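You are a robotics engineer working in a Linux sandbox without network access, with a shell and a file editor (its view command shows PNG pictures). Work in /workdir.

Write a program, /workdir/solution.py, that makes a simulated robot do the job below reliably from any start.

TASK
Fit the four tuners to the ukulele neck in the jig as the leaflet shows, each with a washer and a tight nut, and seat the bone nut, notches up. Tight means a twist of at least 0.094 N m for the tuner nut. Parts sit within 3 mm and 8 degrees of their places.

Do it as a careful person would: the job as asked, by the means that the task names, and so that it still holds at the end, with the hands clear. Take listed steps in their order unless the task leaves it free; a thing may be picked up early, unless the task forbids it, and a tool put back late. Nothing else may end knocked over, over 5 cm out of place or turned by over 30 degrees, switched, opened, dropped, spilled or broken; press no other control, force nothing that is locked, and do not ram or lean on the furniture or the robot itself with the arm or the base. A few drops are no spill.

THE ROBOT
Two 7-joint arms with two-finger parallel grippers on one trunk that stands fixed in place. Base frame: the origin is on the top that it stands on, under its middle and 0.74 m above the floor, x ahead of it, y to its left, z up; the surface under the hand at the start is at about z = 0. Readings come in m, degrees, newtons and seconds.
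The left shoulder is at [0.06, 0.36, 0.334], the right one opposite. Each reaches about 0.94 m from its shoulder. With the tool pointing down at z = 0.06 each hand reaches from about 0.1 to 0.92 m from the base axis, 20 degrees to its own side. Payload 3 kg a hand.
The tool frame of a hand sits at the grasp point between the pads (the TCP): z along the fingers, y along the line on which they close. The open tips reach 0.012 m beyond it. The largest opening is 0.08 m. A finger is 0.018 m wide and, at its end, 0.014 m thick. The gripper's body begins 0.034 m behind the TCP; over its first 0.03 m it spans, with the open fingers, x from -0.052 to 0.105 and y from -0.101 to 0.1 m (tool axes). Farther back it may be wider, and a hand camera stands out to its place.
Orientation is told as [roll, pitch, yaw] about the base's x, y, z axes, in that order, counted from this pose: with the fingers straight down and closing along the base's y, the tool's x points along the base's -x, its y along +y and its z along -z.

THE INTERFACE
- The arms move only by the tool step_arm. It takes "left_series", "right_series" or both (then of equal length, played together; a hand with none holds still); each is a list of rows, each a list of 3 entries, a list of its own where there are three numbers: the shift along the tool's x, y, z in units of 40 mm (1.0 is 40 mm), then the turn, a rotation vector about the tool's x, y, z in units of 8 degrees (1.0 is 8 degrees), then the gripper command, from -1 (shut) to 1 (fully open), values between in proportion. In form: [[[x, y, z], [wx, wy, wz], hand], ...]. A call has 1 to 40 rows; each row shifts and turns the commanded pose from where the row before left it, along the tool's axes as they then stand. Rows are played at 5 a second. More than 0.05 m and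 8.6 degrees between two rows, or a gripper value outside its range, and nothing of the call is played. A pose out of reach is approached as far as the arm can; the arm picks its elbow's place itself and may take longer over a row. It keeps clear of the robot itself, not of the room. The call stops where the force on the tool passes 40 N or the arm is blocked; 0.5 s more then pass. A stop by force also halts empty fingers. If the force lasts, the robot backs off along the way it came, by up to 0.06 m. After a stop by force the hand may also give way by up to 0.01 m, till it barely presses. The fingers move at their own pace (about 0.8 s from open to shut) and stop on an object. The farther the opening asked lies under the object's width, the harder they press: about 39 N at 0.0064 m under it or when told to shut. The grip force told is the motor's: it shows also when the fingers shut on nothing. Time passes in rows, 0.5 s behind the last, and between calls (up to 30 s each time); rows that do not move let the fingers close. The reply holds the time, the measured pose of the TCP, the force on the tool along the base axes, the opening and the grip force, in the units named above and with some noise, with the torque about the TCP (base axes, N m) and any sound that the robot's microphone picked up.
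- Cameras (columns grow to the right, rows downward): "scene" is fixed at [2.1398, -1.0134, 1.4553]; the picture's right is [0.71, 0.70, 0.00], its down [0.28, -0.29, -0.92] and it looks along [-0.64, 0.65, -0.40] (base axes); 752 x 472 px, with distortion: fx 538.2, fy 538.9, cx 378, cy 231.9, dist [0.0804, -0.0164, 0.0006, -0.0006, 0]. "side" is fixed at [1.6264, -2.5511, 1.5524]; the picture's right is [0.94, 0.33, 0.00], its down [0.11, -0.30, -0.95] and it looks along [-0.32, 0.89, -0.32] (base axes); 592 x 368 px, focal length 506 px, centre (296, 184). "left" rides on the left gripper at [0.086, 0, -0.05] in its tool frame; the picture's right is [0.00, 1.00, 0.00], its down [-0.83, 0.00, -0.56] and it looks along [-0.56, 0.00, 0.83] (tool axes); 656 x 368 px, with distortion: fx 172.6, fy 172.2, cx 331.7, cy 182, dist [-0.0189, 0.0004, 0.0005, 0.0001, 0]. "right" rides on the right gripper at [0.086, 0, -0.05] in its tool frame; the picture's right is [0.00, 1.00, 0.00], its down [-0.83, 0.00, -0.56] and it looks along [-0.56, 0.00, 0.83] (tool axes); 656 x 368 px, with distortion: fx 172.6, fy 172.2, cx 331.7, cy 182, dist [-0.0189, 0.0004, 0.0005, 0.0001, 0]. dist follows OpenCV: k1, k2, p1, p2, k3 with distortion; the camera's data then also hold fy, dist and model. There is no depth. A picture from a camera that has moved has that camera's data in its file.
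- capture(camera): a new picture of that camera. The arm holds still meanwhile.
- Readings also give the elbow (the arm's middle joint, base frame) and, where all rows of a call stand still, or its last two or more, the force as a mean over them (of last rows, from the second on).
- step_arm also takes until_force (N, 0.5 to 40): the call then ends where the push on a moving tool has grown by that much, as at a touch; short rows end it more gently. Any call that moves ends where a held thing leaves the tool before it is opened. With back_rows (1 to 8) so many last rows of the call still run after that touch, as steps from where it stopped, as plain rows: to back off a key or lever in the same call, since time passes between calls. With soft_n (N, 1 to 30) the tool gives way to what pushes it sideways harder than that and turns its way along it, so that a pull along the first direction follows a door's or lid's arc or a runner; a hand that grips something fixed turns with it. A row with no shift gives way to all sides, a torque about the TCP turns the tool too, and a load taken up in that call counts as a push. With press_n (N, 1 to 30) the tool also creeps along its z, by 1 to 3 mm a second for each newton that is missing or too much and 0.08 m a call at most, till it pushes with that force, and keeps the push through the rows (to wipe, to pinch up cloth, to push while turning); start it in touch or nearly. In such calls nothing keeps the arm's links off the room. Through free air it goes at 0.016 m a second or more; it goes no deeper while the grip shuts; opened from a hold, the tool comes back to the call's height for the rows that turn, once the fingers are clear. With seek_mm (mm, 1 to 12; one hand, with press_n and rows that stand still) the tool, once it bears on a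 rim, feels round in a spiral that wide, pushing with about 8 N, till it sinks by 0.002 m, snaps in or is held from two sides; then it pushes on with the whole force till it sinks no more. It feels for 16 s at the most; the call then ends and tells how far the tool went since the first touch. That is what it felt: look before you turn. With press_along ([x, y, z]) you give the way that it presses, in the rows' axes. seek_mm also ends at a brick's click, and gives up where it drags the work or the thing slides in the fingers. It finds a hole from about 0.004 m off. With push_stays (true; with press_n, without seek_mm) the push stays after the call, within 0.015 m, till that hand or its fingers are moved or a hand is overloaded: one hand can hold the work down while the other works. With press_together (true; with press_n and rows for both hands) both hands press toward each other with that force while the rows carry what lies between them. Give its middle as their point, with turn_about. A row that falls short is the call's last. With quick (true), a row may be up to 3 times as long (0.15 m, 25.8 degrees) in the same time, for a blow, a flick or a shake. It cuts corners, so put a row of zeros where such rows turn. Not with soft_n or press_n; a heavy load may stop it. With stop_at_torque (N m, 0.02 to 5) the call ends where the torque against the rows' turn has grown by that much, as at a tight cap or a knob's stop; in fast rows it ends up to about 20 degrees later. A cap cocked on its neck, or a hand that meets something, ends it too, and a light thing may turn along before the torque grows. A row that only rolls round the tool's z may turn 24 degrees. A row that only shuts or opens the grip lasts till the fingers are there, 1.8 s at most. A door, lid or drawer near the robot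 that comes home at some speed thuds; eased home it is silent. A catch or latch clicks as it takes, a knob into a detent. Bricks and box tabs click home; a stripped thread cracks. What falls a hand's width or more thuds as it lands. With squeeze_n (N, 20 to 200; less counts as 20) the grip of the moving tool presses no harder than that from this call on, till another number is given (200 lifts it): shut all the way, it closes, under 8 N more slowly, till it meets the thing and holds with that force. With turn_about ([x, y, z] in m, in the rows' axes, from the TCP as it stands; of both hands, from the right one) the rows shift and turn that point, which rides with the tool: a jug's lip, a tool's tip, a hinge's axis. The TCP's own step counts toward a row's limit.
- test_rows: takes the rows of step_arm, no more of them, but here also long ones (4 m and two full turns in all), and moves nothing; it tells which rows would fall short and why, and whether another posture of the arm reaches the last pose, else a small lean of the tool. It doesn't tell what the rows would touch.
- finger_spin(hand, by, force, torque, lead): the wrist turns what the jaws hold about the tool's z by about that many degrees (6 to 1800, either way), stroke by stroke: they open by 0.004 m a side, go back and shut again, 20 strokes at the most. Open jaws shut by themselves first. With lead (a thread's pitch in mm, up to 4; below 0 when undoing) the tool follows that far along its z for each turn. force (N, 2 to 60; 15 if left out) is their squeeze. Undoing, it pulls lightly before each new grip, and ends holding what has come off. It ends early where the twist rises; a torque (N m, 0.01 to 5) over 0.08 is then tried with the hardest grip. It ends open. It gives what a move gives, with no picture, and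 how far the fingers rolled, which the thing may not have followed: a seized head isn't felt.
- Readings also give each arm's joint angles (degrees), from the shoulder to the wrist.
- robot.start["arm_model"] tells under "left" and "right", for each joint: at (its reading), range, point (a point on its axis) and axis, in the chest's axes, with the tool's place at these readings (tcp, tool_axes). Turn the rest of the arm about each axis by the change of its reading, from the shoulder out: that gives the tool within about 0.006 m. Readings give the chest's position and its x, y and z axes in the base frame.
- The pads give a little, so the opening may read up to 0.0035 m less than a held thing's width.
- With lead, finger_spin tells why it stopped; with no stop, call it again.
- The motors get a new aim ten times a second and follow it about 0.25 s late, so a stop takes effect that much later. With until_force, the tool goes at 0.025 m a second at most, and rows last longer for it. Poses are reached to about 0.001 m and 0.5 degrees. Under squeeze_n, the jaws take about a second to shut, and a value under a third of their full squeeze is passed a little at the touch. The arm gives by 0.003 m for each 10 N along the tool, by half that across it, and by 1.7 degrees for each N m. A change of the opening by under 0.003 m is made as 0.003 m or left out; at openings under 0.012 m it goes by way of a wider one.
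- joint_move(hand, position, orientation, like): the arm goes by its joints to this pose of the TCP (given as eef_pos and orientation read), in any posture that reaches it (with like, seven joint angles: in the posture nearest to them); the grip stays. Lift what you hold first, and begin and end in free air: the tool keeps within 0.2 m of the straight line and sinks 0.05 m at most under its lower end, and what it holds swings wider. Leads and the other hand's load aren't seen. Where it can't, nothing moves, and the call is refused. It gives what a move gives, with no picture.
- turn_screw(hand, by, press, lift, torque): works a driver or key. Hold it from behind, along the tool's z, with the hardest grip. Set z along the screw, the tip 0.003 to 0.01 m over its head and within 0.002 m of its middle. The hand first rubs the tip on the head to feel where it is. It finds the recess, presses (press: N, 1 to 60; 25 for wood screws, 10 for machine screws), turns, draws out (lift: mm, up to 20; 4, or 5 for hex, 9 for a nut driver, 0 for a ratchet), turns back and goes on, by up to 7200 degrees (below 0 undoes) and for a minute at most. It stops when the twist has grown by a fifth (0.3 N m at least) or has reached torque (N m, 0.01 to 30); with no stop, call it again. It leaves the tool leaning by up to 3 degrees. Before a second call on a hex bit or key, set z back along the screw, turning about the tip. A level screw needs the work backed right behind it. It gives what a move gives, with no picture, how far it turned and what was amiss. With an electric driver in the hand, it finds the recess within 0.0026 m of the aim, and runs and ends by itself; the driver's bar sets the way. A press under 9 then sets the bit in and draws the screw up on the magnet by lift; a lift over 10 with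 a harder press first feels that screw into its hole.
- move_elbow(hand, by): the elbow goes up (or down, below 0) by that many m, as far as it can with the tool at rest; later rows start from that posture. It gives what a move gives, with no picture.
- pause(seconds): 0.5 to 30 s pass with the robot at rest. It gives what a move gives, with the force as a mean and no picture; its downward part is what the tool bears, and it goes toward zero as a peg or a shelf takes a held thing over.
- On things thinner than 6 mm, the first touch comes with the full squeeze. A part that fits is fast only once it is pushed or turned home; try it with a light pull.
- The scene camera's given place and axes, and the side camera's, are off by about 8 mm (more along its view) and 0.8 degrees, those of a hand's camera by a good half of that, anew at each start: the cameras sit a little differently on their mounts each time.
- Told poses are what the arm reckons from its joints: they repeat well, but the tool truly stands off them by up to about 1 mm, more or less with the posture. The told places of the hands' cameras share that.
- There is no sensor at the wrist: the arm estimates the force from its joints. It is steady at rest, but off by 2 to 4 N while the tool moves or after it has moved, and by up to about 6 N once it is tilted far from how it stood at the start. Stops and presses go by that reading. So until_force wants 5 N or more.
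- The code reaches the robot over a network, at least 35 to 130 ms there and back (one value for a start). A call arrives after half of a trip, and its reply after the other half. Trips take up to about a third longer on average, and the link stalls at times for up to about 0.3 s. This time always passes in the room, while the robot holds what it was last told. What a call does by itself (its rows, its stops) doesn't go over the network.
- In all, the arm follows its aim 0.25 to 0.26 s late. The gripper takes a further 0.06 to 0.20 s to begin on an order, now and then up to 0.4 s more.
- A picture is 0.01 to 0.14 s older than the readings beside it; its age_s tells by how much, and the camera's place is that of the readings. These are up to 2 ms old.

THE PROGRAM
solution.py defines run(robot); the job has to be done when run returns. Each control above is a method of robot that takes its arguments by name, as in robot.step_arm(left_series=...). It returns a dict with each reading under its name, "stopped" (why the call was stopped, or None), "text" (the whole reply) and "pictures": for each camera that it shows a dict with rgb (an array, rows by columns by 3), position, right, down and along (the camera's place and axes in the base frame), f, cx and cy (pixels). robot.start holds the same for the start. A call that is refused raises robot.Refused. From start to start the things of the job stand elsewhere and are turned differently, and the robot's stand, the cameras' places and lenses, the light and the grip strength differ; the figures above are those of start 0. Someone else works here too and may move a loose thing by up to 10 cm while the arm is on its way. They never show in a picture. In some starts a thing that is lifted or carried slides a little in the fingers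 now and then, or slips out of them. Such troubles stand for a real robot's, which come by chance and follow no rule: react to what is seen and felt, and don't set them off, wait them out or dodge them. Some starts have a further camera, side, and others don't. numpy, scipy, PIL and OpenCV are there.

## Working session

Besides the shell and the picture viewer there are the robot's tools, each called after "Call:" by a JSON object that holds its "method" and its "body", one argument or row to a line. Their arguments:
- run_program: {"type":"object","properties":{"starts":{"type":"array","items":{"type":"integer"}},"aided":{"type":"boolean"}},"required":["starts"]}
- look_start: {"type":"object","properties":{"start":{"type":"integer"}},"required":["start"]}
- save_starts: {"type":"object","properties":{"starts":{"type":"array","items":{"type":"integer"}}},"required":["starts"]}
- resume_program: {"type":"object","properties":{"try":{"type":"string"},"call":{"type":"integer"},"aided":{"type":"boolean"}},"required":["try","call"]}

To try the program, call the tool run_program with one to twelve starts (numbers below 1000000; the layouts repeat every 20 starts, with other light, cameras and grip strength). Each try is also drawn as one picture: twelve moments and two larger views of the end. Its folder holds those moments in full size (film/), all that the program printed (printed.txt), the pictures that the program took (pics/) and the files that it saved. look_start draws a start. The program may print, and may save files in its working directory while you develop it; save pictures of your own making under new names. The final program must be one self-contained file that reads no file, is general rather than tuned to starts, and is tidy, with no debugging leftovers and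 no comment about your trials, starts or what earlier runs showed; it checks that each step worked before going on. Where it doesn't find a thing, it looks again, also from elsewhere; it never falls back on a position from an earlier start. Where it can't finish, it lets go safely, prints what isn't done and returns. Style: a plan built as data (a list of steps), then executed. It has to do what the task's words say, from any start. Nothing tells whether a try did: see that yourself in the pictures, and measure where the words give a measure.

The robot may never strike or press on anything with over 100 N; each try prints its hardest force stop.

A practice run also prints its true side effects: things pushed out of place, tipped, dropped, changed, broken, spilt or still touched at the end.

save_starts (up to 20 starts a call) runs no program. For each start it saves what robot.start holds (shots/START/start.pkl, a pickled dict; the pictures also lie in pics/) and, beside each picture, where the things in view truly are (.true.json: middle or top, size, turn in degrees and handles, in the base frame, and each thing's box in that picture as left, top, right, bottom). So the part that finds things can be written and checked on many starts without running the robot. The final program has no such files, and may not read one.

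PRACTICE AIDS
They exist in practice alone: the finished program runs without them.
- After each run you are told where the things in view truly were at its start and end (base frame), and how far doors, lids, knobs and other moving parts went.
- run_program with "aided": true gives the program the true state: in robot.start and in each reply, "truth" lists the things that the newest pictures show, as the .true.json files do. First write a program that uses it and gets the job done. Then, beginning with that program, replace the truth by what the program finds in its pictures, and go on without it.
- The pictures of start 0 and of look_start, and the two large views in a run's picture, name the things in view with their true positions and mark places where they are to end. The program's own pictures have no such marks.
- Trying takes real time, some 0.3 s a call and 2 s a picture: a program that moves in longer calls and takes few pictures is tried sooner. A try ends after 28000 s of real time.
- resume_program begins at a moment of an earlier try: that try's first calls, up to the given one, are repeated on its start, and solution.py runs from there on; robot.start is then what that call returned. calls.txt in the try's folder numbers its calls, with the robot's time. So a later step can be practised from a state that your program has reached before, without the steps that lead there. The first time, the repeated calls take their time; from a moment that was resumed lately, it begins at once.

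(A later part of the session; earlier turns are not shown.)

```bash
cd /workdir; cat v/synth1.txt | tail -40; ls runs | tail -15; wc -l src/*
```

```text
1021 ok [375. -40.] moves 1 1 ['he posts:neck:no free place to look fr'] 33
1038 FAIL [375. -40.] moves 26 6 ['bone nut:bone nut[130. 420.] t90:the bone nut could not b'] 92
1051 FAIL [375.  60.] moves 1 6 [' tuner 4:tuner[   0. -393.] t104:there is no room to take'] 25
1056 ok [425. 110.] moves 3 1 ['he posts:neck:no free place to look fr'] 38
1047 FAIL [375.  10.] moves 1 7 [' tuner 2:tuner[ 126. -259.] t0:no free place to look fr', 'en nut 3:nut[-96. 336.] t31:there is no clear spot t'] 284
1087 FAIL [375.  10.] moves 0 6 [' tuner 4:tuner[-119. -315.] t104:there is no room to take'] 10
1096 ok [425. 110.] moves 5 1 ['he posts:neck:no free place to look fr'] 21
1116 ok [375. 110.] moves 1 1 ['he posts:neck:no free place to look fr'] 6
1121 ok [375. -90.] moves 3 1 ['he posts:neck:no free place to look fr'] 18
1131 FAIL [375.  60.] moves 0 6 [' tuner 4:tuner[-117. -319.] t104:there is no room to take'] 15
1136 ok [375. 110.] moves 2 1 ['he posts:neck:no free place to look fr'] 11
1141 ok [425. -90.] moves 3 1 ['he posts:neck:no free place to look fr'] 12
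1156 ok [375. 110.] moves 3 1 ['he posts:neck:no free place to look fr'] 10
1164 FAIL [375.  60.] moves 24 6 ['bone nut:bone nut[106. 300.] t90:the bone nut could not b'] 51
1176 ok [375. 110.] moves 3 1 ['he posts:neck:no free place to look fr'] 13
1177 ok [425. -90.] moves 8 1 [' tuner 4:tuner[ -14. -288.] t90:the tuner could not be s'] 43
1181 ok [425. -40.] moves 11 4 [' tuner 4:tuner[  82. -300.] t90:the tuner could not be s', ' tuner 4:tuner[  22. -288.] t90:there is no clear spot t', ' tuner 4:tuner[  70. -300.] t90:the tuner could not be s'] 69
1196 ok [425. -90.] moves 11 2 [' tuner 4:tuner[  58. -300.] t90:the tuner could not be s'] 27
1222 FAIL [375. -90.] moves 25 6 ['bone nut:bone nut[ 82. 420.] t90:the bone nut could not b'] 45
1236 ok [425.  60.] moves 2 1 ['he posts:neck:no free place to look fr'] 9
1261 FAIL [425. -40.] moves 28 7 ['he posts:neck:no free place to look fr', 'bone nut:bone nut[ 46. 420.] t90:the bone nut could not b'] 37
1277 FAIL [425. -40.] moves 26 6 ['bone nut:bone nut[ 46. 420.] t90:the bone nut could not b'] 28
1288 FAIL [375. -40.] moves 2 6 ['bone nut:bone nut[-102.  289.] t20:there is no clear spot t'] 58
1293 FAIL [375. 110.] moves 0 6 [' tuner 4:tuner[ -74. -370.] t90:there is no clear spot t'] 42
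042_start110
042_start111
042_start112
043_start113
043_start114
043_start115
043_start116
043_start117
043_start118
043_start119
043_start120
043_start127
043_start128
043_start136
043_start137
   125 src/10_geometry.py
   248 src/20_shapes.py
   267 src/30_vision.py
   293 src/40_find.py
   137 src/50_arm.py
   127 src/60_bench.py
   328 src/70_stock.py
   361 src/80_handling.py
   247 src/90_job.py
  2133 total
```

```bash
cd /workdir; cat src/90_job*
```

```text
# ---------------------------------------------------------------- the job

NUT_TORQUE = 0.16  # N m, well over what counts as tight
THREAD_PITCH = 1.0
THREAD_LENGTH = POCKET_FLOOR + BUSH_TOP - HEAD_TOP - WASHER_HEIGHT  # above the washer

PRESSES = {WASHER_KIND: (12.5, 6), BONE_KIND: (0, 14)}  # opening of the jaws and force


class Job(Handler):
    """The steps of the leaflet."""

    def fit_part(self, kind, count):
        """Fit small parts of a kind till this many are in place."""
        for _ in range(3 + count - len(self.fitted(kind))):
            if len(self.fitted(kind)) >= count:
                return
            part = self.locate(kind)
            arm, seat = self.arms_for(part.centre)[0], self.seat_near(part)
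            try:
                if kind is NUT_KIND and seat is not None and tilt(part.pose) < 20:
                    self.finish_nut(arm, part, seat)
                elif self.seat_of(part) is not None:
                    part.seat = self.seat_of(part)
                elif kind is WASHER_KIND and seat is not None:
                    self.settle(arm, part, seat)
                else:
                    self.bring_home(part)
            finally:
                part.snags += part.seat is None
        if len(self.fitted(kind)) < count:
            raise Trouble(f"the {kind.name} could not be set up for fitting")

    def bring_home(self, part):
        taken = self.take_to_fit(part)
        if taken is None:
            return self.rearrange(part)
        arm, grasp, seat = taken
        self.insert(arm, seat, grasp.lowest)
        if part.kind is NUT_KIND:
            return self.tighten(arm, part, seat, grasp, THREAD_LENGTH)
        self.let_go(arm)
        self.settle(arm, part, seat)

    def settle(self, arm, part, seat):
        """Press a washer or the bone nut home with the fingertips, and look whether the part sits in its seat."""
        part.put(self.jig.pose @ seat)
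        if part.kind in PRESSES:
            arm.asked_opening, force = PRESSES[part.kind]
            top = tool_down((*part.pose[:2, 3], part.high[2] + FINGERTIP), tool_yaw(arm.aim))
            self.travel(arm, raised(top, 22))
            arm.grip(arm.asked_opening)
            arm.feel(raised(top, -3), 2, force)
            arm.move(raised(top, 25), stride=8)
        part.seat = self.seat_of(part) if self.inspect(arm, part) else None
        if part.seat is None:
            raise Trouble(f"the {part.kind.name} is not seen in its place")
        self.move_jig(self.jig.pose)

    def finish_nut(self, arm, nut, seat):
        """Tighten a nut that is already on its post."""
        height = np.clip(nut.pose[2, 3] - seat[2, 3], 0, THREAD_LENGTH)
        nut.put(shift(*apply(self.jig.pose @ seat, height * Z)) @ turn(Z, bearing(nut.pose[:3, 0])))
        grasp = min((grasp for grasp in RECIPES[NUT].grasps if grasp.lowest is not None),
                    key=lambda grasp: arm.strain(nut.pose @ grasp.pose))
        if not self.reach_round(arm, nut, grasp, grasp.width + RELEASE):
            raise Trouble("the nut on the post cannot be reached")
        self.tighten(arm, nut, seat, grasp, height)

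    def tighten(self, arm, nut, seat, grasp, height):
        """Run a nut down from a height over its seat till the twist has twice risen to the torque."""
        lowest = apply(self.jig.pose @ seat, grasp.pose[:3, 3])
        arm.load, arm.held_width, stops = None, grasp.width, 0
        while stops < 2 and height > -6:
            arm.read(self.robot.finger_spin(hand=arm.name, by=720, force=15, torque=NUT_TORQUE, lead=THREAD_PITCH))
            arm.forget_aim()
            arm.asked_opening, twisted = arm.opening, "twist" in (arm.reply["stopped"] or "")
            stops += twisted
            height -= THREAD_PITCH * (arm.reply["fingers rolled"] if twisted else 720) / 360
            arm.move(shift(*lowest + max(0, height) * Z - arm.aim[:3, 3]) @ arm.aim)  # the strokes let the hand drift
        self.let_go(arm)
        nut.put(raised(self.jig.pose @ seat, max(0, height)))
        if stops < 2 or height > 2.5:
            raise Trouble("the nut does not get tight on its washer")
        nut.seat = seat

    def make_room(self):
        """Move away the parts that the hand could not get at with the neck in the jig."""
        lying = self.neck.pose
        for kind in (NUT_KIND, BONE_KIND):
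            self.find_missing(kind)
        for part in self.loose(NUT_KIND) + self.loose(BONE_KIND):
            self.neck.put(self.jig.pose)
            near = NECK.distance(apply(inverse(self.jig.pose), [part.centre + 50 * Z]))[0] < 80
            hemmed_in = near and not self.can_take(part)
            self.neck.put(lying)
            if hemmed_in and part in self.things and self.can_take(part) and part.snags + self.mirages_at(part.centre) < 2:
                part.snags += 1
                if self.inspect(self.call_on(self.arms_for(part.centre)[0]), part):
                    self.rearrange(part)

    def check_tuners(self, views, least):
        """Tell whether all tuners are seen in their pockets; those that are not count as loose again."""
        for tuner in self.fitted(TUNER_KIND):
            if match(tuner.shape, tuner.pose, views, self.screens(tuner.centre, tuner)) < least:
                tuner.seat = None
        return len(self.fitted(TUNER_KIND)) == TUNER_KIND.count

    def fit_neck(self):
        """Put the neck over the posts; it goes to its rest first if it lies badly or a tuner is out."""
        for _ in range(5):
            covering = flat_distance(apply(self.neck.pose, HEAD_MIDDLE), apply(self.jig.pose, HEAD_MIDDLE)) < 70
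            if not covering:
                self.check_tuners(self.measure_jig(self.call_on(self.right), 90), 0.4)
                self.fit_part(TUNER_KIND, TUNER_KIND.count)
            views = self.measure_neck()
            if covering and is_at_jig_height(self.neck.pose, 2.2):
                self.neck.seat = SEATS[NECK][0]
                self.move_jig(levelled(self.neck.pose))
                self.refit_jig(views)
            ready = not covering or self.check_tuners(views, 0.25)
            if ready and self.neck.seat is not None:
                return
            self.move_neck(ready)
        raise Trouble("the neck is not seen to lie in the jig")

    def move_neck(self, into_jig):
        """Move the neck into the jig if that is wanted and can be done, or else onto its rest."""
        self.neck.seat = None
        try:
            taken = into_jig and self.take_to_fit(self.neck)
            if taken:
                return self.lower_neck(*taken)
            self.rearrange(self.neck)
        finally:
            self.neck.snags += 1
        if tilt(self.neck.pose) > 10:  # it rolls on when it is let go
            self.find_fixtures()

    def lower_neck(self, arm, grasp, seat):
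        """Lower the neck with the left hand while the right one watches."""
        recipe = RECIPES[NECK]
        self.travel(arm, self.over(arm, seat, recipe.hover + 4))
        self.watch_neck(self.looks(self.right, apply(self.neck.pose, HEAD_MIDDLE), [(60, 0)], 95, 90))
        for height in (recipe.hover, recipe.hover - 3, 25, 14, 5):
            arm.move(self.over(arm, seat, height), stride=2, until_force=recipe.force)
            self.watch_neck([self.right.look()])
        arm.feel(self.over(arm, seat, grasp.lowest), 2, recipe.force)
        if self.height_over(arm, seat) > 12:
            raise Trouble("the neck does not go down over the posts")
        self.let_go(arm)

    def watch_neck(self, views):
        """Measure how the neck lies in the left hand."""
        frame = self.neck.pose @ shift(*HEAD_MIDDLE)
        pose = fit(NECK, self.neck.pose, views, (3, 3, 3, 1, 1, 0.5), COARSE, frame=frame)
        if match(NECK, pose, views, self.fitted(TUNER_KIND)) < 0.28:
            raise Trouble("the neck's head is not seen where it should be")
        self.left.hold = inverse(self.left.pose) @ pose
        self.neck.put(pose)

    def clear_hands(self):
        self.park(self.left)
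        self.park(self.right)

    def handle_slip(self, arm):
        """Open jaws that have shut on nothing or may have caught the work; else the part has only turned in them."""
        part, between_jaws = arm.load, Thing(finger_shape(0), arm.pose)
        if part.kind:
            self.note_loss(part, arm)
        if arm.opening < 0.35 or any(between_jaws.clearance(thing) < 1 for thing in self.things if thing is not part):
            arm.load = None
            arm.grip(arm.held_width + RELEASE)
            if part.kind:
                self.things.remove(part)

    def recover(self):
        """After a trouble: back away from the work, and put down what is still held."""
        reply, loads = self.robot.pause(seconds=1), [self.left.load, self.right.load]
        for arm in (self.left, self.right):
            arm.read(reply)
            arm.forget_aim()
            if arm.has_slipped:
                self.handle_slip(arm)
            if arm.pose[2, 3] < 130:
                arm.move(drawn_back(arm.aim, 45), stride=8, until_force=15)
        for arm in (self.left, self.right):
            if arm.load:
                self.set_aside(self.call_on(arm))
        if self.neck and self.neck in loads:
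            self.find_fixtures()


@dataclass(frozen=True)
class Step:
    name: str
    action: object
    arguments: tuple = ()


def one_by_one(kind, name):
    return [Step(f"{name} {count}", Job.fit_part, (kind, count)) for count in range(1, kind.count + 1)]


PLAN = [
    Step("find the jig and the neck", Job.find_fixtures),
    Step("calibrate the left camera", Job.calibrate, ("left",)),
    Step("find the small parts", Job.survey, (SURVEY_CENTRES[1], KINDS[1:])),
    Step("calibrate the right camera", Job.calibrate, ("right",)),
    Step("find the tuners", Job.survey, (SURVEY_CENTRES[0], KINDS[:1])),
    *one_by_one(TUNER_KIND, "put in tuner"),
    Step("make room for the neck", Job.make_room),
    Step("lower the neck over the posts", Job.fit_neck),
    *one_by_one(WASHER_KIND, "put on washer"),
    *one_by_one(NUT_KIND, "screw on and tighten nut"),
    Step("seat the bone nut", Job.fit_part, (BONE_KIND, 1)),
    Step("move the hands clear", Job.clear_hands)]
SWINGS = (0, 45, -45, 90, -90, 20)  # one for each try of a step
FIT_ERRORS = (ValueError, IndexError, cv2.error)  # raised where pictures leave nothing to fit to


def carry_out(job, step):
    """Try a step till it works; tells whether it did."""
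    trouble = None
    for job.swing in SWINGS:
        try:
            if trouble:
                job.recover()
            if isinstance(trouble, Astray):
                job.find_fixtures()
            step.action(job, *step.arguments)
            return True
        except (Trouble, job.robot.Refused, *FIT_ERRORS) as error:
            print(f"{step.name}: {error}")
            trouble = error
    return False


def run(robot):
    job = Job(robot)
    for number, step in enumerate(PLAN):
        if not carry_out(job, step):
            print("Not done:", "; ".join(step.name for step in PLAN[number:-1]))
            carry_out(job, Step("let go", Job.recover))
            carry_out(job, PLAN[-1])
            return
    print("The tuners, washers, nuts and the bone nut are fitted.")
```

```bash
cd /workdir; cat src/80_handling*
```

```text
# ---------------------------------------------------------------- grasps and seats

ALL_ROUND = range(0, 360, 15)


@dataclass(frozen=True, eq=False)
class Grasp:
    pose: np.ndarray  # of the tool in the part's frame, as the jaws close
    hold: np.ndarray  # of the part in the tool's frame, once it is pressed between them
    width: float
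    cost: float
    lowest: float  # how far above its seat the part is brought; None if the grasp only serves to move it


def grasps(frame, width, headings, leans, pads, lowest=None, cost=0.0, skews=(0,)):
    """Grasps that close across a frame's z, lean about the closing line and have its origin at (x, z) on the pads."""
    found = []
    for heading, lean, skew, (x, z) in itertools.product(headings, leans, skews, pads):
        jaws, pad = frame @ tool_down((0, 0, 0), heading) @ turn(Y, lean), shift(-x, 0, -z)
        found.append(Grasp(jaws @ turn(X, skew) @ pad, inverse(jaws @ pad), width,
                           cost + 0.5 * abs(lean) + abs(skew) + 2 * abs(x), lowest))
    return found


def tuner_grasps(side):
    bush, knob = shift(0, 0, 26), shift(31, 5 * side, 6) @ turn(X, 90)
    return (grasps(bush, 7.7, ALL_ROUND, steps(30, 10), [(0, 2)], -4)
            + grasps(bush, 7.7, ALL_ROUND, steps(90, 10), [(0, 2), (-4, 8), (4, 8)])
            + grasps(knob, 5.6, (0, 180), steps(180, 15), [(0, 8)], cost=30, skews=steps(20, 10)))


def neck_grasps():
    found = []
    for y in (20, 0, 45, -25, 70):
        middle, width, leans, cost = shift(0, y, 70), 38.9 + 0.039 * y, steps(20, 10), abs(y - 20) / 2
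        found += grasps(middle, width, [-90], leans, [(0, 6)], -1.5, cost)
        for roll, span, pad in ((0, width, 6), (-90, 20, 4), (90, 20, 4), (180, width, 8)):
            found += grasps(middle @ turn(Y, roll), span, (-90, 90), leans, [(0, pad)], None, cost, steps(20, 10))
    return found


def washer_grasps():
    rim, headings = shift(0, 0, WASHER_HEIGHT / 2), np.arange(0, 360, 7.5)
    return ([grasp for lean in steps(20, 5)
             for grasp in grasps(rim, 17, headings, [lean], [(0, 5.5 + 0.12 * abs(lean))], 9.5)]
            + grasps(rim, 17, ALL_ROUND, [0], [(0, 11.3)], 9.5, cost=40)
            + grasps(rim, 17, ALL_ROUND, steps(90, 10), [(0, 9.5), (-8.3, 11.7), (8.3, 11.7)], cost=40))


def nut_grasps():
    middle, flats = shift(0, 0, NUT_HEIGHT / 2), range(0, 360, 60)
    return (grasps(middle, 13.1, flats, [0], [(0, 10)], 3)
            + grasps(middle, 13.1, flats, steps(90, 10), [(x, 10) for x in (0, -6, 6, -9, 9)])
            + grasps(middle, 14.0, ALL_ROUND, steps(90, 10), [(x, 10) for x in (0, -5, 5)], cost=25))


def bone_grasps():
    faces, ends = (-90, 90), (0, 180)
    return (grasps(shift(0, 0, 7.5), 5, faces, [0], [(x, 10.2) for x in (0, -4, 4)], -1.5)
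            + grasps(shift(0, 0, 6), 5, faces, steps(60, 10), [(x, 9) for x in (0, -12, 12)])
            + grasps(shift(0, 0, 5), 36, ends, steps(180, 5), [(0, 9), (-7.5, 10.9), (7.5, 10.9)]))


def pinches(part, headings):
    """Grasps across a ring or the bone nut in whatever way it lies; it may turn as the jaws close."""
    frame, corners = inverse(part.pose) @ shift(*part.centre), apply(part.pose, part.shape.corners)
    widths = [np.ptp(corners @ level(heading + 90)) for heading in headings]
    pads = list(itertools.product(steps(9, 3), (6, 9, 11.5)))
    return [grasp for heading, width in zip(headings, widths)
            for grasp in grasps(frame, width, [heading], steps(20, 20), pads, cost=4 * width)]


@dataclass(frozen=True, eq=False)
class Recipe:
    """How a part is held and brought into its seat."""
    grasps: list
    hover: float  # height over the seat at which it is clear of everything
    entered: float  # if it stops higher than this over the seat, it stands on a rim
    force: float  # that ends the way down
    squeeze: float = 200


RECIPES = {
    TUNERS[1]: Recipe(tuner_grasps(1), 14, 3.5, 12),
    TUNERS[-1]: Recipe(tuner_grasps(-1), 14, 3.5, 12),
    NECK: Recipe(neck_grasps(), 38, 2, 12),
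    WASHER: Recipe(washer_grasps(), 26, 15, 5, squeeze=20),
    NUT: Recipe(nut_grasps(), 25, 12.5, 6),
    BONE: Recipe(bone_grasps(), 12, 2, 8)}
MARGINS = [(14, 3.0, 0), (9, 1.5, 20), (5, 0.5, 50)]  # opening over the part's width, room kept, cost
LANE_X, LANE_Y, LANE_HEIGHT = 115, 265, 75  # the way round the jig on which parts are carried
RELEASE = 9  # how much wider than the part the jaws open to let go


def drawn_back(pose, length):
    """A tool pose drawn back along the jaws' faces, as nearly upward as they allow."""
    return shift(*length * unit(Z - pose[2, 1] * pose[:3, 1])) @ pose


def hand_tilt(pose):
    return 180 - tilt(pose)


def attitudes(shape, hold, width, drop=0.0):
    """Tool poses that set a held part on a spot at the origin, with their costs; round it the floor may drop."""
    fingers, options = finger_shape(round(width + RELEASE)).corners, []
    topples = 1 if shape in (WASHER, NUT) else 2
    for lean in steps(55, 5):
        tool = FINGERS_DOWN @ turn(Y, lean)
        bottom, fingertip, hand = (apply(tool, corners)[:, 2].min() for corners in (
            apply(hold, shape.corners), fingers, HAND.corners + 3 * Z))
        fall = max(0, bottom - min(fingertip, hand + drop) + 1)
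        options.append((topples * tilt(tool @ hold) + 0.3 * abs(lean) + 1.5 * fall + 20 * max(0, fall - 9) + 0.2 * drop,
                        raised(tool, fall + 0.5 - bottom)))
    return sorted(options, key=lambda option: option[0])


def on_rest(roll, yaw):
    """The neck's pose on the mat with its head just above the rest."""
    rolled = turn(Y, roll) @ shift(*-HEAD.centre)
    head, heel = (apply(rolled, NECK.corners[end * NECK.corners[:, 1] > 100])[:, 2].min() for end in (-1, 1))
    pitch = np.degrees(np.arctan2(MAT_TOP - heel - REST_TOP + head, 315))
    return shift(*REST_MIDDLE) @ shift(0, 0, 1 - head) @ turn(Z, yaw) @ turn(X, pitch) @ rolled


# ---------------------------------------------------------------- taking and putting down

class Handler(Stock):
    """Plans and makes the moves with a part in the hand."""

    def jaws_fit(self, arm, pose, opening, margin, ignore=None):
        """Whether the hand can come down to a pose with this opening, keeping a margin to its sides."""
        return (all(arm.reaches(drawn_back(pose, back), 3, 170) for back in (0, 40))
                and self.room(arm, pose, opening, ignore) > -0.4
                and all(self.room(arm, drawn_back(pose, back), opening, ignore) > margin
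                        for back in (margin + 0.6, 10, 20, 30, 40)))

    def takings(self, part, rate, choice=None):
        """Arm, grasp and opening for each way to take a part, roomy and well rated ones first."""
        options = []
        for rank, arm in enumerate(self.arms_for(part.centre)):
            for grasp in choice or RECIPES[part.shape].grasps:
                pose = part.pose @ grasp.pose
                cost = rate(arm, grasp) if hand_tilt(pose) < 52 else None
                if cost is not None:
                    cost += 100 * rank + hand_tilt(pose) / 2 + arm.strain(pose)
                    options += [(cost + extra, arm, grasp, grasp.width + wider, margin)
                                for wider, margin, extra in MARGINS]
        for _, arm, grasp, opening, margin in sorted(options, key=lambda option: option[0]):
            pose, shut = part.pose @ grasp.pose, grasp.width + 2
            if (self.jaws_fit(arm, pose, opening, margin) and self.room(arm, pose, shut, part) > -0.4
                    and Thing(finger_shape(round(shut)), np.eye(4)).clearance(Thing(part.shape, grasp.hold)) > 0):
                yield arm, grasp, opening

    def can_take(self, part):
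        return next(self.takings(part, lambda *_: 0), None) is not None

    def free_seats(self, arm, part, grasp):
        """Vacant seats and the tool pose at each: the least strained first, and those behind others."""
        options = [(seat, raised(self.jig.pose @ seat @ grasp.pose, max(1, grasp.lowest))) for seat in self.vacant(part)]
        return sorted(options, key=lambda option: arm.strain(option[1]) - flat_distance(option[1][:3, 3], part.centre) / 20)

    def fittings(self, part):
        """Arm, grasp, opening and seat for each way to fit a part from where it lies."""
        def rate(arm, grasp):
            if grasp.lowest is None or (part is self.neck and arm is self.right):
                return None
            if part.shape in (WASHER, NUT):
                return grasp.cost
            return min((grasp.cost + arm.strain(pose) for _, pose in self.free_seats(arm, part, grasp)), default=None)

        for arm, grasp, opening in self.takings(part, rate):
            for seat, pose in self.free_seats(arm, part, grasp):
                if arm.reaches(pose) and self.jaws_fit(arm, pose, grasp.width + RELEASE, 0.5, part):
                    yield arm, grasp, opening, seat
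                    break

    def clear_spots(self, arm, part):
        """Level spots with room for a part, each with the drop around it: on the mat and on the neck's rest."""
        heights = Ground([thing for thing in self.things if thing is not part])
        disc = np.vstack([ring(radius, 0, 40) for radius in range(4, 56, 6)])
        places = apply(self.mat.pose, grid(np.arange(-50, 215, 12), steps(460, 12)).reshape(-1, 3))
        places = [place + heights.under(place) * Z for place in places
                  if np.ptp(heights.under(place + disc)) == 0 and heights.under(place) < MAT_TOP + 1]
        places.sort(key=lambda place: flat_distance(place, part.centre) + flat_distance(place, arm.shoulder + 430 * X))
        return {0.0: places[:30:5], REST_TOP - MAT_TOP: [apply(self.mat.pose, REST_MIDDLE)]}

    def ways_down(self, part, hold, width):
        """Cost, tool pose and drop of the attitudes in which a part can be set down, the best first."""
        drops = [0.0] + [REST_TOP - MAT_TOP] * (self.neck.seat is not None)
        return sorted(((cost, tool, drop) for drop in drops for cost, tool in attitudes(part.shape, hold, width, drop)[:3]),
                      key=lambda option: option[0])

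    def resting_places(self, arm, part, hold, width):
        """Tool poses that leave a part on a clear spot, as upright as may be."""
        if part is self.neck:
            rolls = sorted(steps(max(0, tilt(part.pose) - 15), 4), key=abs)
            poses = [self.mat.pose @ on_rest(roll, yaw) @ inverse(hold)
                     for roll in rolls for yaw in sorted(steps(12, 4), key=abs)]
        else:
            places, poses = self.clear_spots(arm, part), []
            for _, tool, drop in self.ways_down(part, hold, width):
                held = tool @ hold
                # a part that will topple is left pointing outward, from where the hand can come at it aslant
                easy_yaw = 30 * arm.side - bearing(held[:3, 2]) if tilt(held) > 25 else -45 * arm.side
                poses += [shift(*place) @ turn(Z, easy_yaw + self.swing + yaw) @ shift(*-apply(held, part.shape.centre)[:2]) @ tool
                          for yaw in sorted(steps(180, 30), key=abs) for place in places[drop]]
        for pose in poses:
            if (hand_tilt(pose) < 60 and arm.reaches(pose) and self.jaws_fit(arm, pose, width + RELEASE, 0.5, part)
                    and all(Thing(part.shape, raised(pose @ hold, 3)).clearance(thing) > 0
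                            for thing in self.things if thing is not part)):
                yield pose

    def take_to_fit(self, part):
        """Take a part so that it can be fitted; gives the arm, the grasp and the seat, or None."""
        for arm, grasp, opening, seat in itertools.islice(self.fittings(part), 20):
            if self.take(arm, part, grasp, opening):
                return arm, grasp, seat
        return None

    def rearrange(self, part):
        """Move a part that cannot be fitted from where it lies to a clear spot."""
        def rate(_, grasp):
            if part is self.neck:
                return 2 * hand_tilt(grasp.pose) + grasp.cost / 2
            return self.ways_down(part, grasp.hold, grasp.width)[0][0] + grasp.cost / 2

        options = [self.takings(part, rate)]
        if part.shape in (WASHER, NUT, BONE):
            headings = bearing(self.mat.pose[:3, 0]) + np.arange(0, 360, 10)
            options.append(self.takings(part, lambda _, grasp: grasp.cost, pinches(part, headings)))
        for arm, grasp, opening in itertools.chain(*(itertools.islice(option, 60) for option in options)):
            can_rest = next(self.resting_places(arm, part, grasp.hold, grasp.width), None) is not None
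            if can_rest and self.take(arm, part, grasp, opening):
                return self.set_aside(arm)
        if part.kind and part.snags > 1:
            self.forget(part)
        raise Trouble("there is no room to take hold of the part")

    def reach_round(self, arm, part, grasp, opening):
        """Bring the open jaws down round a part; tells whether the arm has a way there."""
        pose = part.pose @ grasp.pose
        self.call_on(arm).asked_opening = opening
        way = self.route(arm, drawn_back(pose, 40))
        if way is None or not arm.can_follow(way + [pose]):
            return False
        self.follow(arm, way)
        self.check_still_there(part, arm.look())
        arm.move(drawn_back(pose, 20), stride=10)
        arm.feel(pose, 4, 8)
        if gap(arm.pose, pose)[0] > 2:
            raise Trouble("the jaws met something on their way down")
        arm.centre_jaws(pose)
        return True

    def take(self, arm, part, grasp, opening):
        """Grip and lift a part; tells whether the arm has a way there."""
        if not self.reach_round(arm, part, grasp, opening):
            return False
        miss = (inverse(arm.pose) @ part.pose @ grasp.pose)[:3, 3]
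        arm.grip(0, RECIPES[part.shape].squeeze)
        if not arm.holds(grasp.width):
            arm.grip(opening)
            if part.kind and part.snags > 1:
                self.forget(part)
            raise Trouble("the jaws did not close on the part")
        arm.load, arm.hold, arm.held_width = part, shift(miss[0], 0, miss[2]) @ grasp.hold, grasp.width
        if not arm.move(raised(arm.aim, 60 if part is self.neck else 25), stride=8) or arm.has_slipped:
            raise Trouble("the part did not come up with the jaws")
        return True

    def check_still_there(self, part, view):
        hiding = self.screens(part.centre, part)
        pose = fit(part.shape, part.pose, [view], FLAT, COARSE[2:], hiding)
        found, expected = support(part.shape, pose, [view], hiding)
        moved = found < 0.2 * (expected - 15) or np.linalg.norm(apply(pose, part.shape.centre) - part.centre) > 3
        if moved and not self.mirages_at(part.centre):  # a part that was found there again merely shows badly
            self.mirages.append(part.centre)
            raise (Astray if part is self.neck else Trouble)("the part has moved")

    def let_go(self, arm):
        """Open the jaws and draw back; a neck that stands aslant is rolled on by drawing aside first."""
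        part, arm.load = arm.load, None
        arm.grip(arm.held_width + RELEASE)
        if part is self.neck and tilt(part.pose) > 25:
            arm.move(shift(*40 * unit(-arm.aim[:3, 2] * (1, 1, 0)) + 10 * Z) @ arm.aim, stride=3, until_force=20)
        arm.move(drawn_back(arm.aim, 30), stride=8)

    def set_aside(self, arm):
        for pose in itertools.islice(self.resting_places(arm, arm.load, arm.hold, arm.held_width), 12):
            way = self.route(arm, raised(pose, 20))
            if way and arm.can_follow(way + [pose]):
                self.follow(arm, way)
                arm.feel(pose, 3, 7)
                return self.let_go(arm)
        raise Trouble("there is no clear spot to put the part down")

    def check_hold(self, arm, view):
        """See whether the load has slid down or turned between the jaws."""
        part = arm.load
        if arm.has_slipped:
            raise Trouble("the part has turned over in the jaws")
        if part.kind in (TUNER_KIND, BONE_KIND):
            spins = steps(15 * (part.kind is TUNER_KIND), 2.5)
            poses = np.array([raised(part.pose, -slide) @ turn(Z, spin) for slide in np.arange(-2, 9, 0.7) for spin in spins])
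            pose = search(part.shape, poses, [view], 1.0, 1)[0]
            pose = fit(part.shape, pose, [view], (0.1, 0.1, 1.5, 0, 0, spins.max() / 4), frame=pose)
            if match(part.shape, pose, [view]) > max(0.35, match(part.shape, part.pose, [view]) + 0.16):
                arm.hold = inverse(arm.pose) @ pose
                part.put(pose)

    def over(self, arm, seat, height):
        """The tool pose that has its load this high over a seat."""
        return raised(self.jig.pose @ seat @ inverse(arm.hold), height)

    def lane(self, arm, end):
        """Tool poses that lead to the head over the open mat; a part that fell beside the neck would be out of reach."""
        (x, y, _), (end_x, end_y, end_z) = apply(inverse(self.jig.pose), [arm.aim[:3, 3], end[:3, 3]])
        beside = (LANE_X, np.clip(y, -LANE_Y, LANE_Y), LANE_HEIGHT)
        if abs(x) < 40 and abs(y) < 215:
            return []
        if arm.load.kind is TUNER_KIND and y < -215:
            places = [(end_x, -LANE_Y, end_z)]
        else:
            places = [beside, (LANE_X, end_y, end_z)]
        return [shift(*place) @ turn(Z, bearing(place - arm.shoulder) - bearing(end[:3, 3] - arm.shoulder))
                @ shift(*-end[:3, 3]) @ end for place in apply(self.jig.pose, places)]

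    def carry(self, arm, seat):
        """Bring the load over its seat, and measure both from there."""
        hover, views = RECIPES[arm.load.shape].hover, []
        for pose in self.lane(arm, self.over(arm, seat, hover + 12)):
            way = self.route(arm, pose)
            if way:
                self.follow(arm, way)
        for height in (hover + 12, hover):
            views.append(arm.look())
            self.check_hold(arm, views[-1])
            if not self.refit_jig(views) and height == hover:
                self.measure_jig(arm)
            self.travel(arm, self.over(arm, seat, height))

    def insert(self, arm, seat, lowest):
        """Lower the load into its seat, trying small offsets while it lands on a rim."""
        recipe = RECIPES[arm.load.shape]
        self.carry(arm, seat)
        for offset in np.vstack([ring(0, 0, 1), ring(0.8, 0, 5), ring(1.6, 0, 8)]):
            aside = shift(*offset)
            if offset.any():
                arm.move(raised(arm.aim, 2.5), aside @ self.over(arm, seat, self.height_over(arm, seat) + 2.5))
            arm.feel(aside @ self.over(arm, seat, lowest), 2, recipe.force)
            if arm.has_slipped:
                raise Trouble("the part has slipped out of the jaws")
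            if self.height_over(arm, seat) < recipe.entered:
                return
        raise Trouble("the part does not go into its place")

    def height_over(self, arm, seat):
        return arm.pose[2, 3] - self.over(arm, seat, 0)[2, 3]
```

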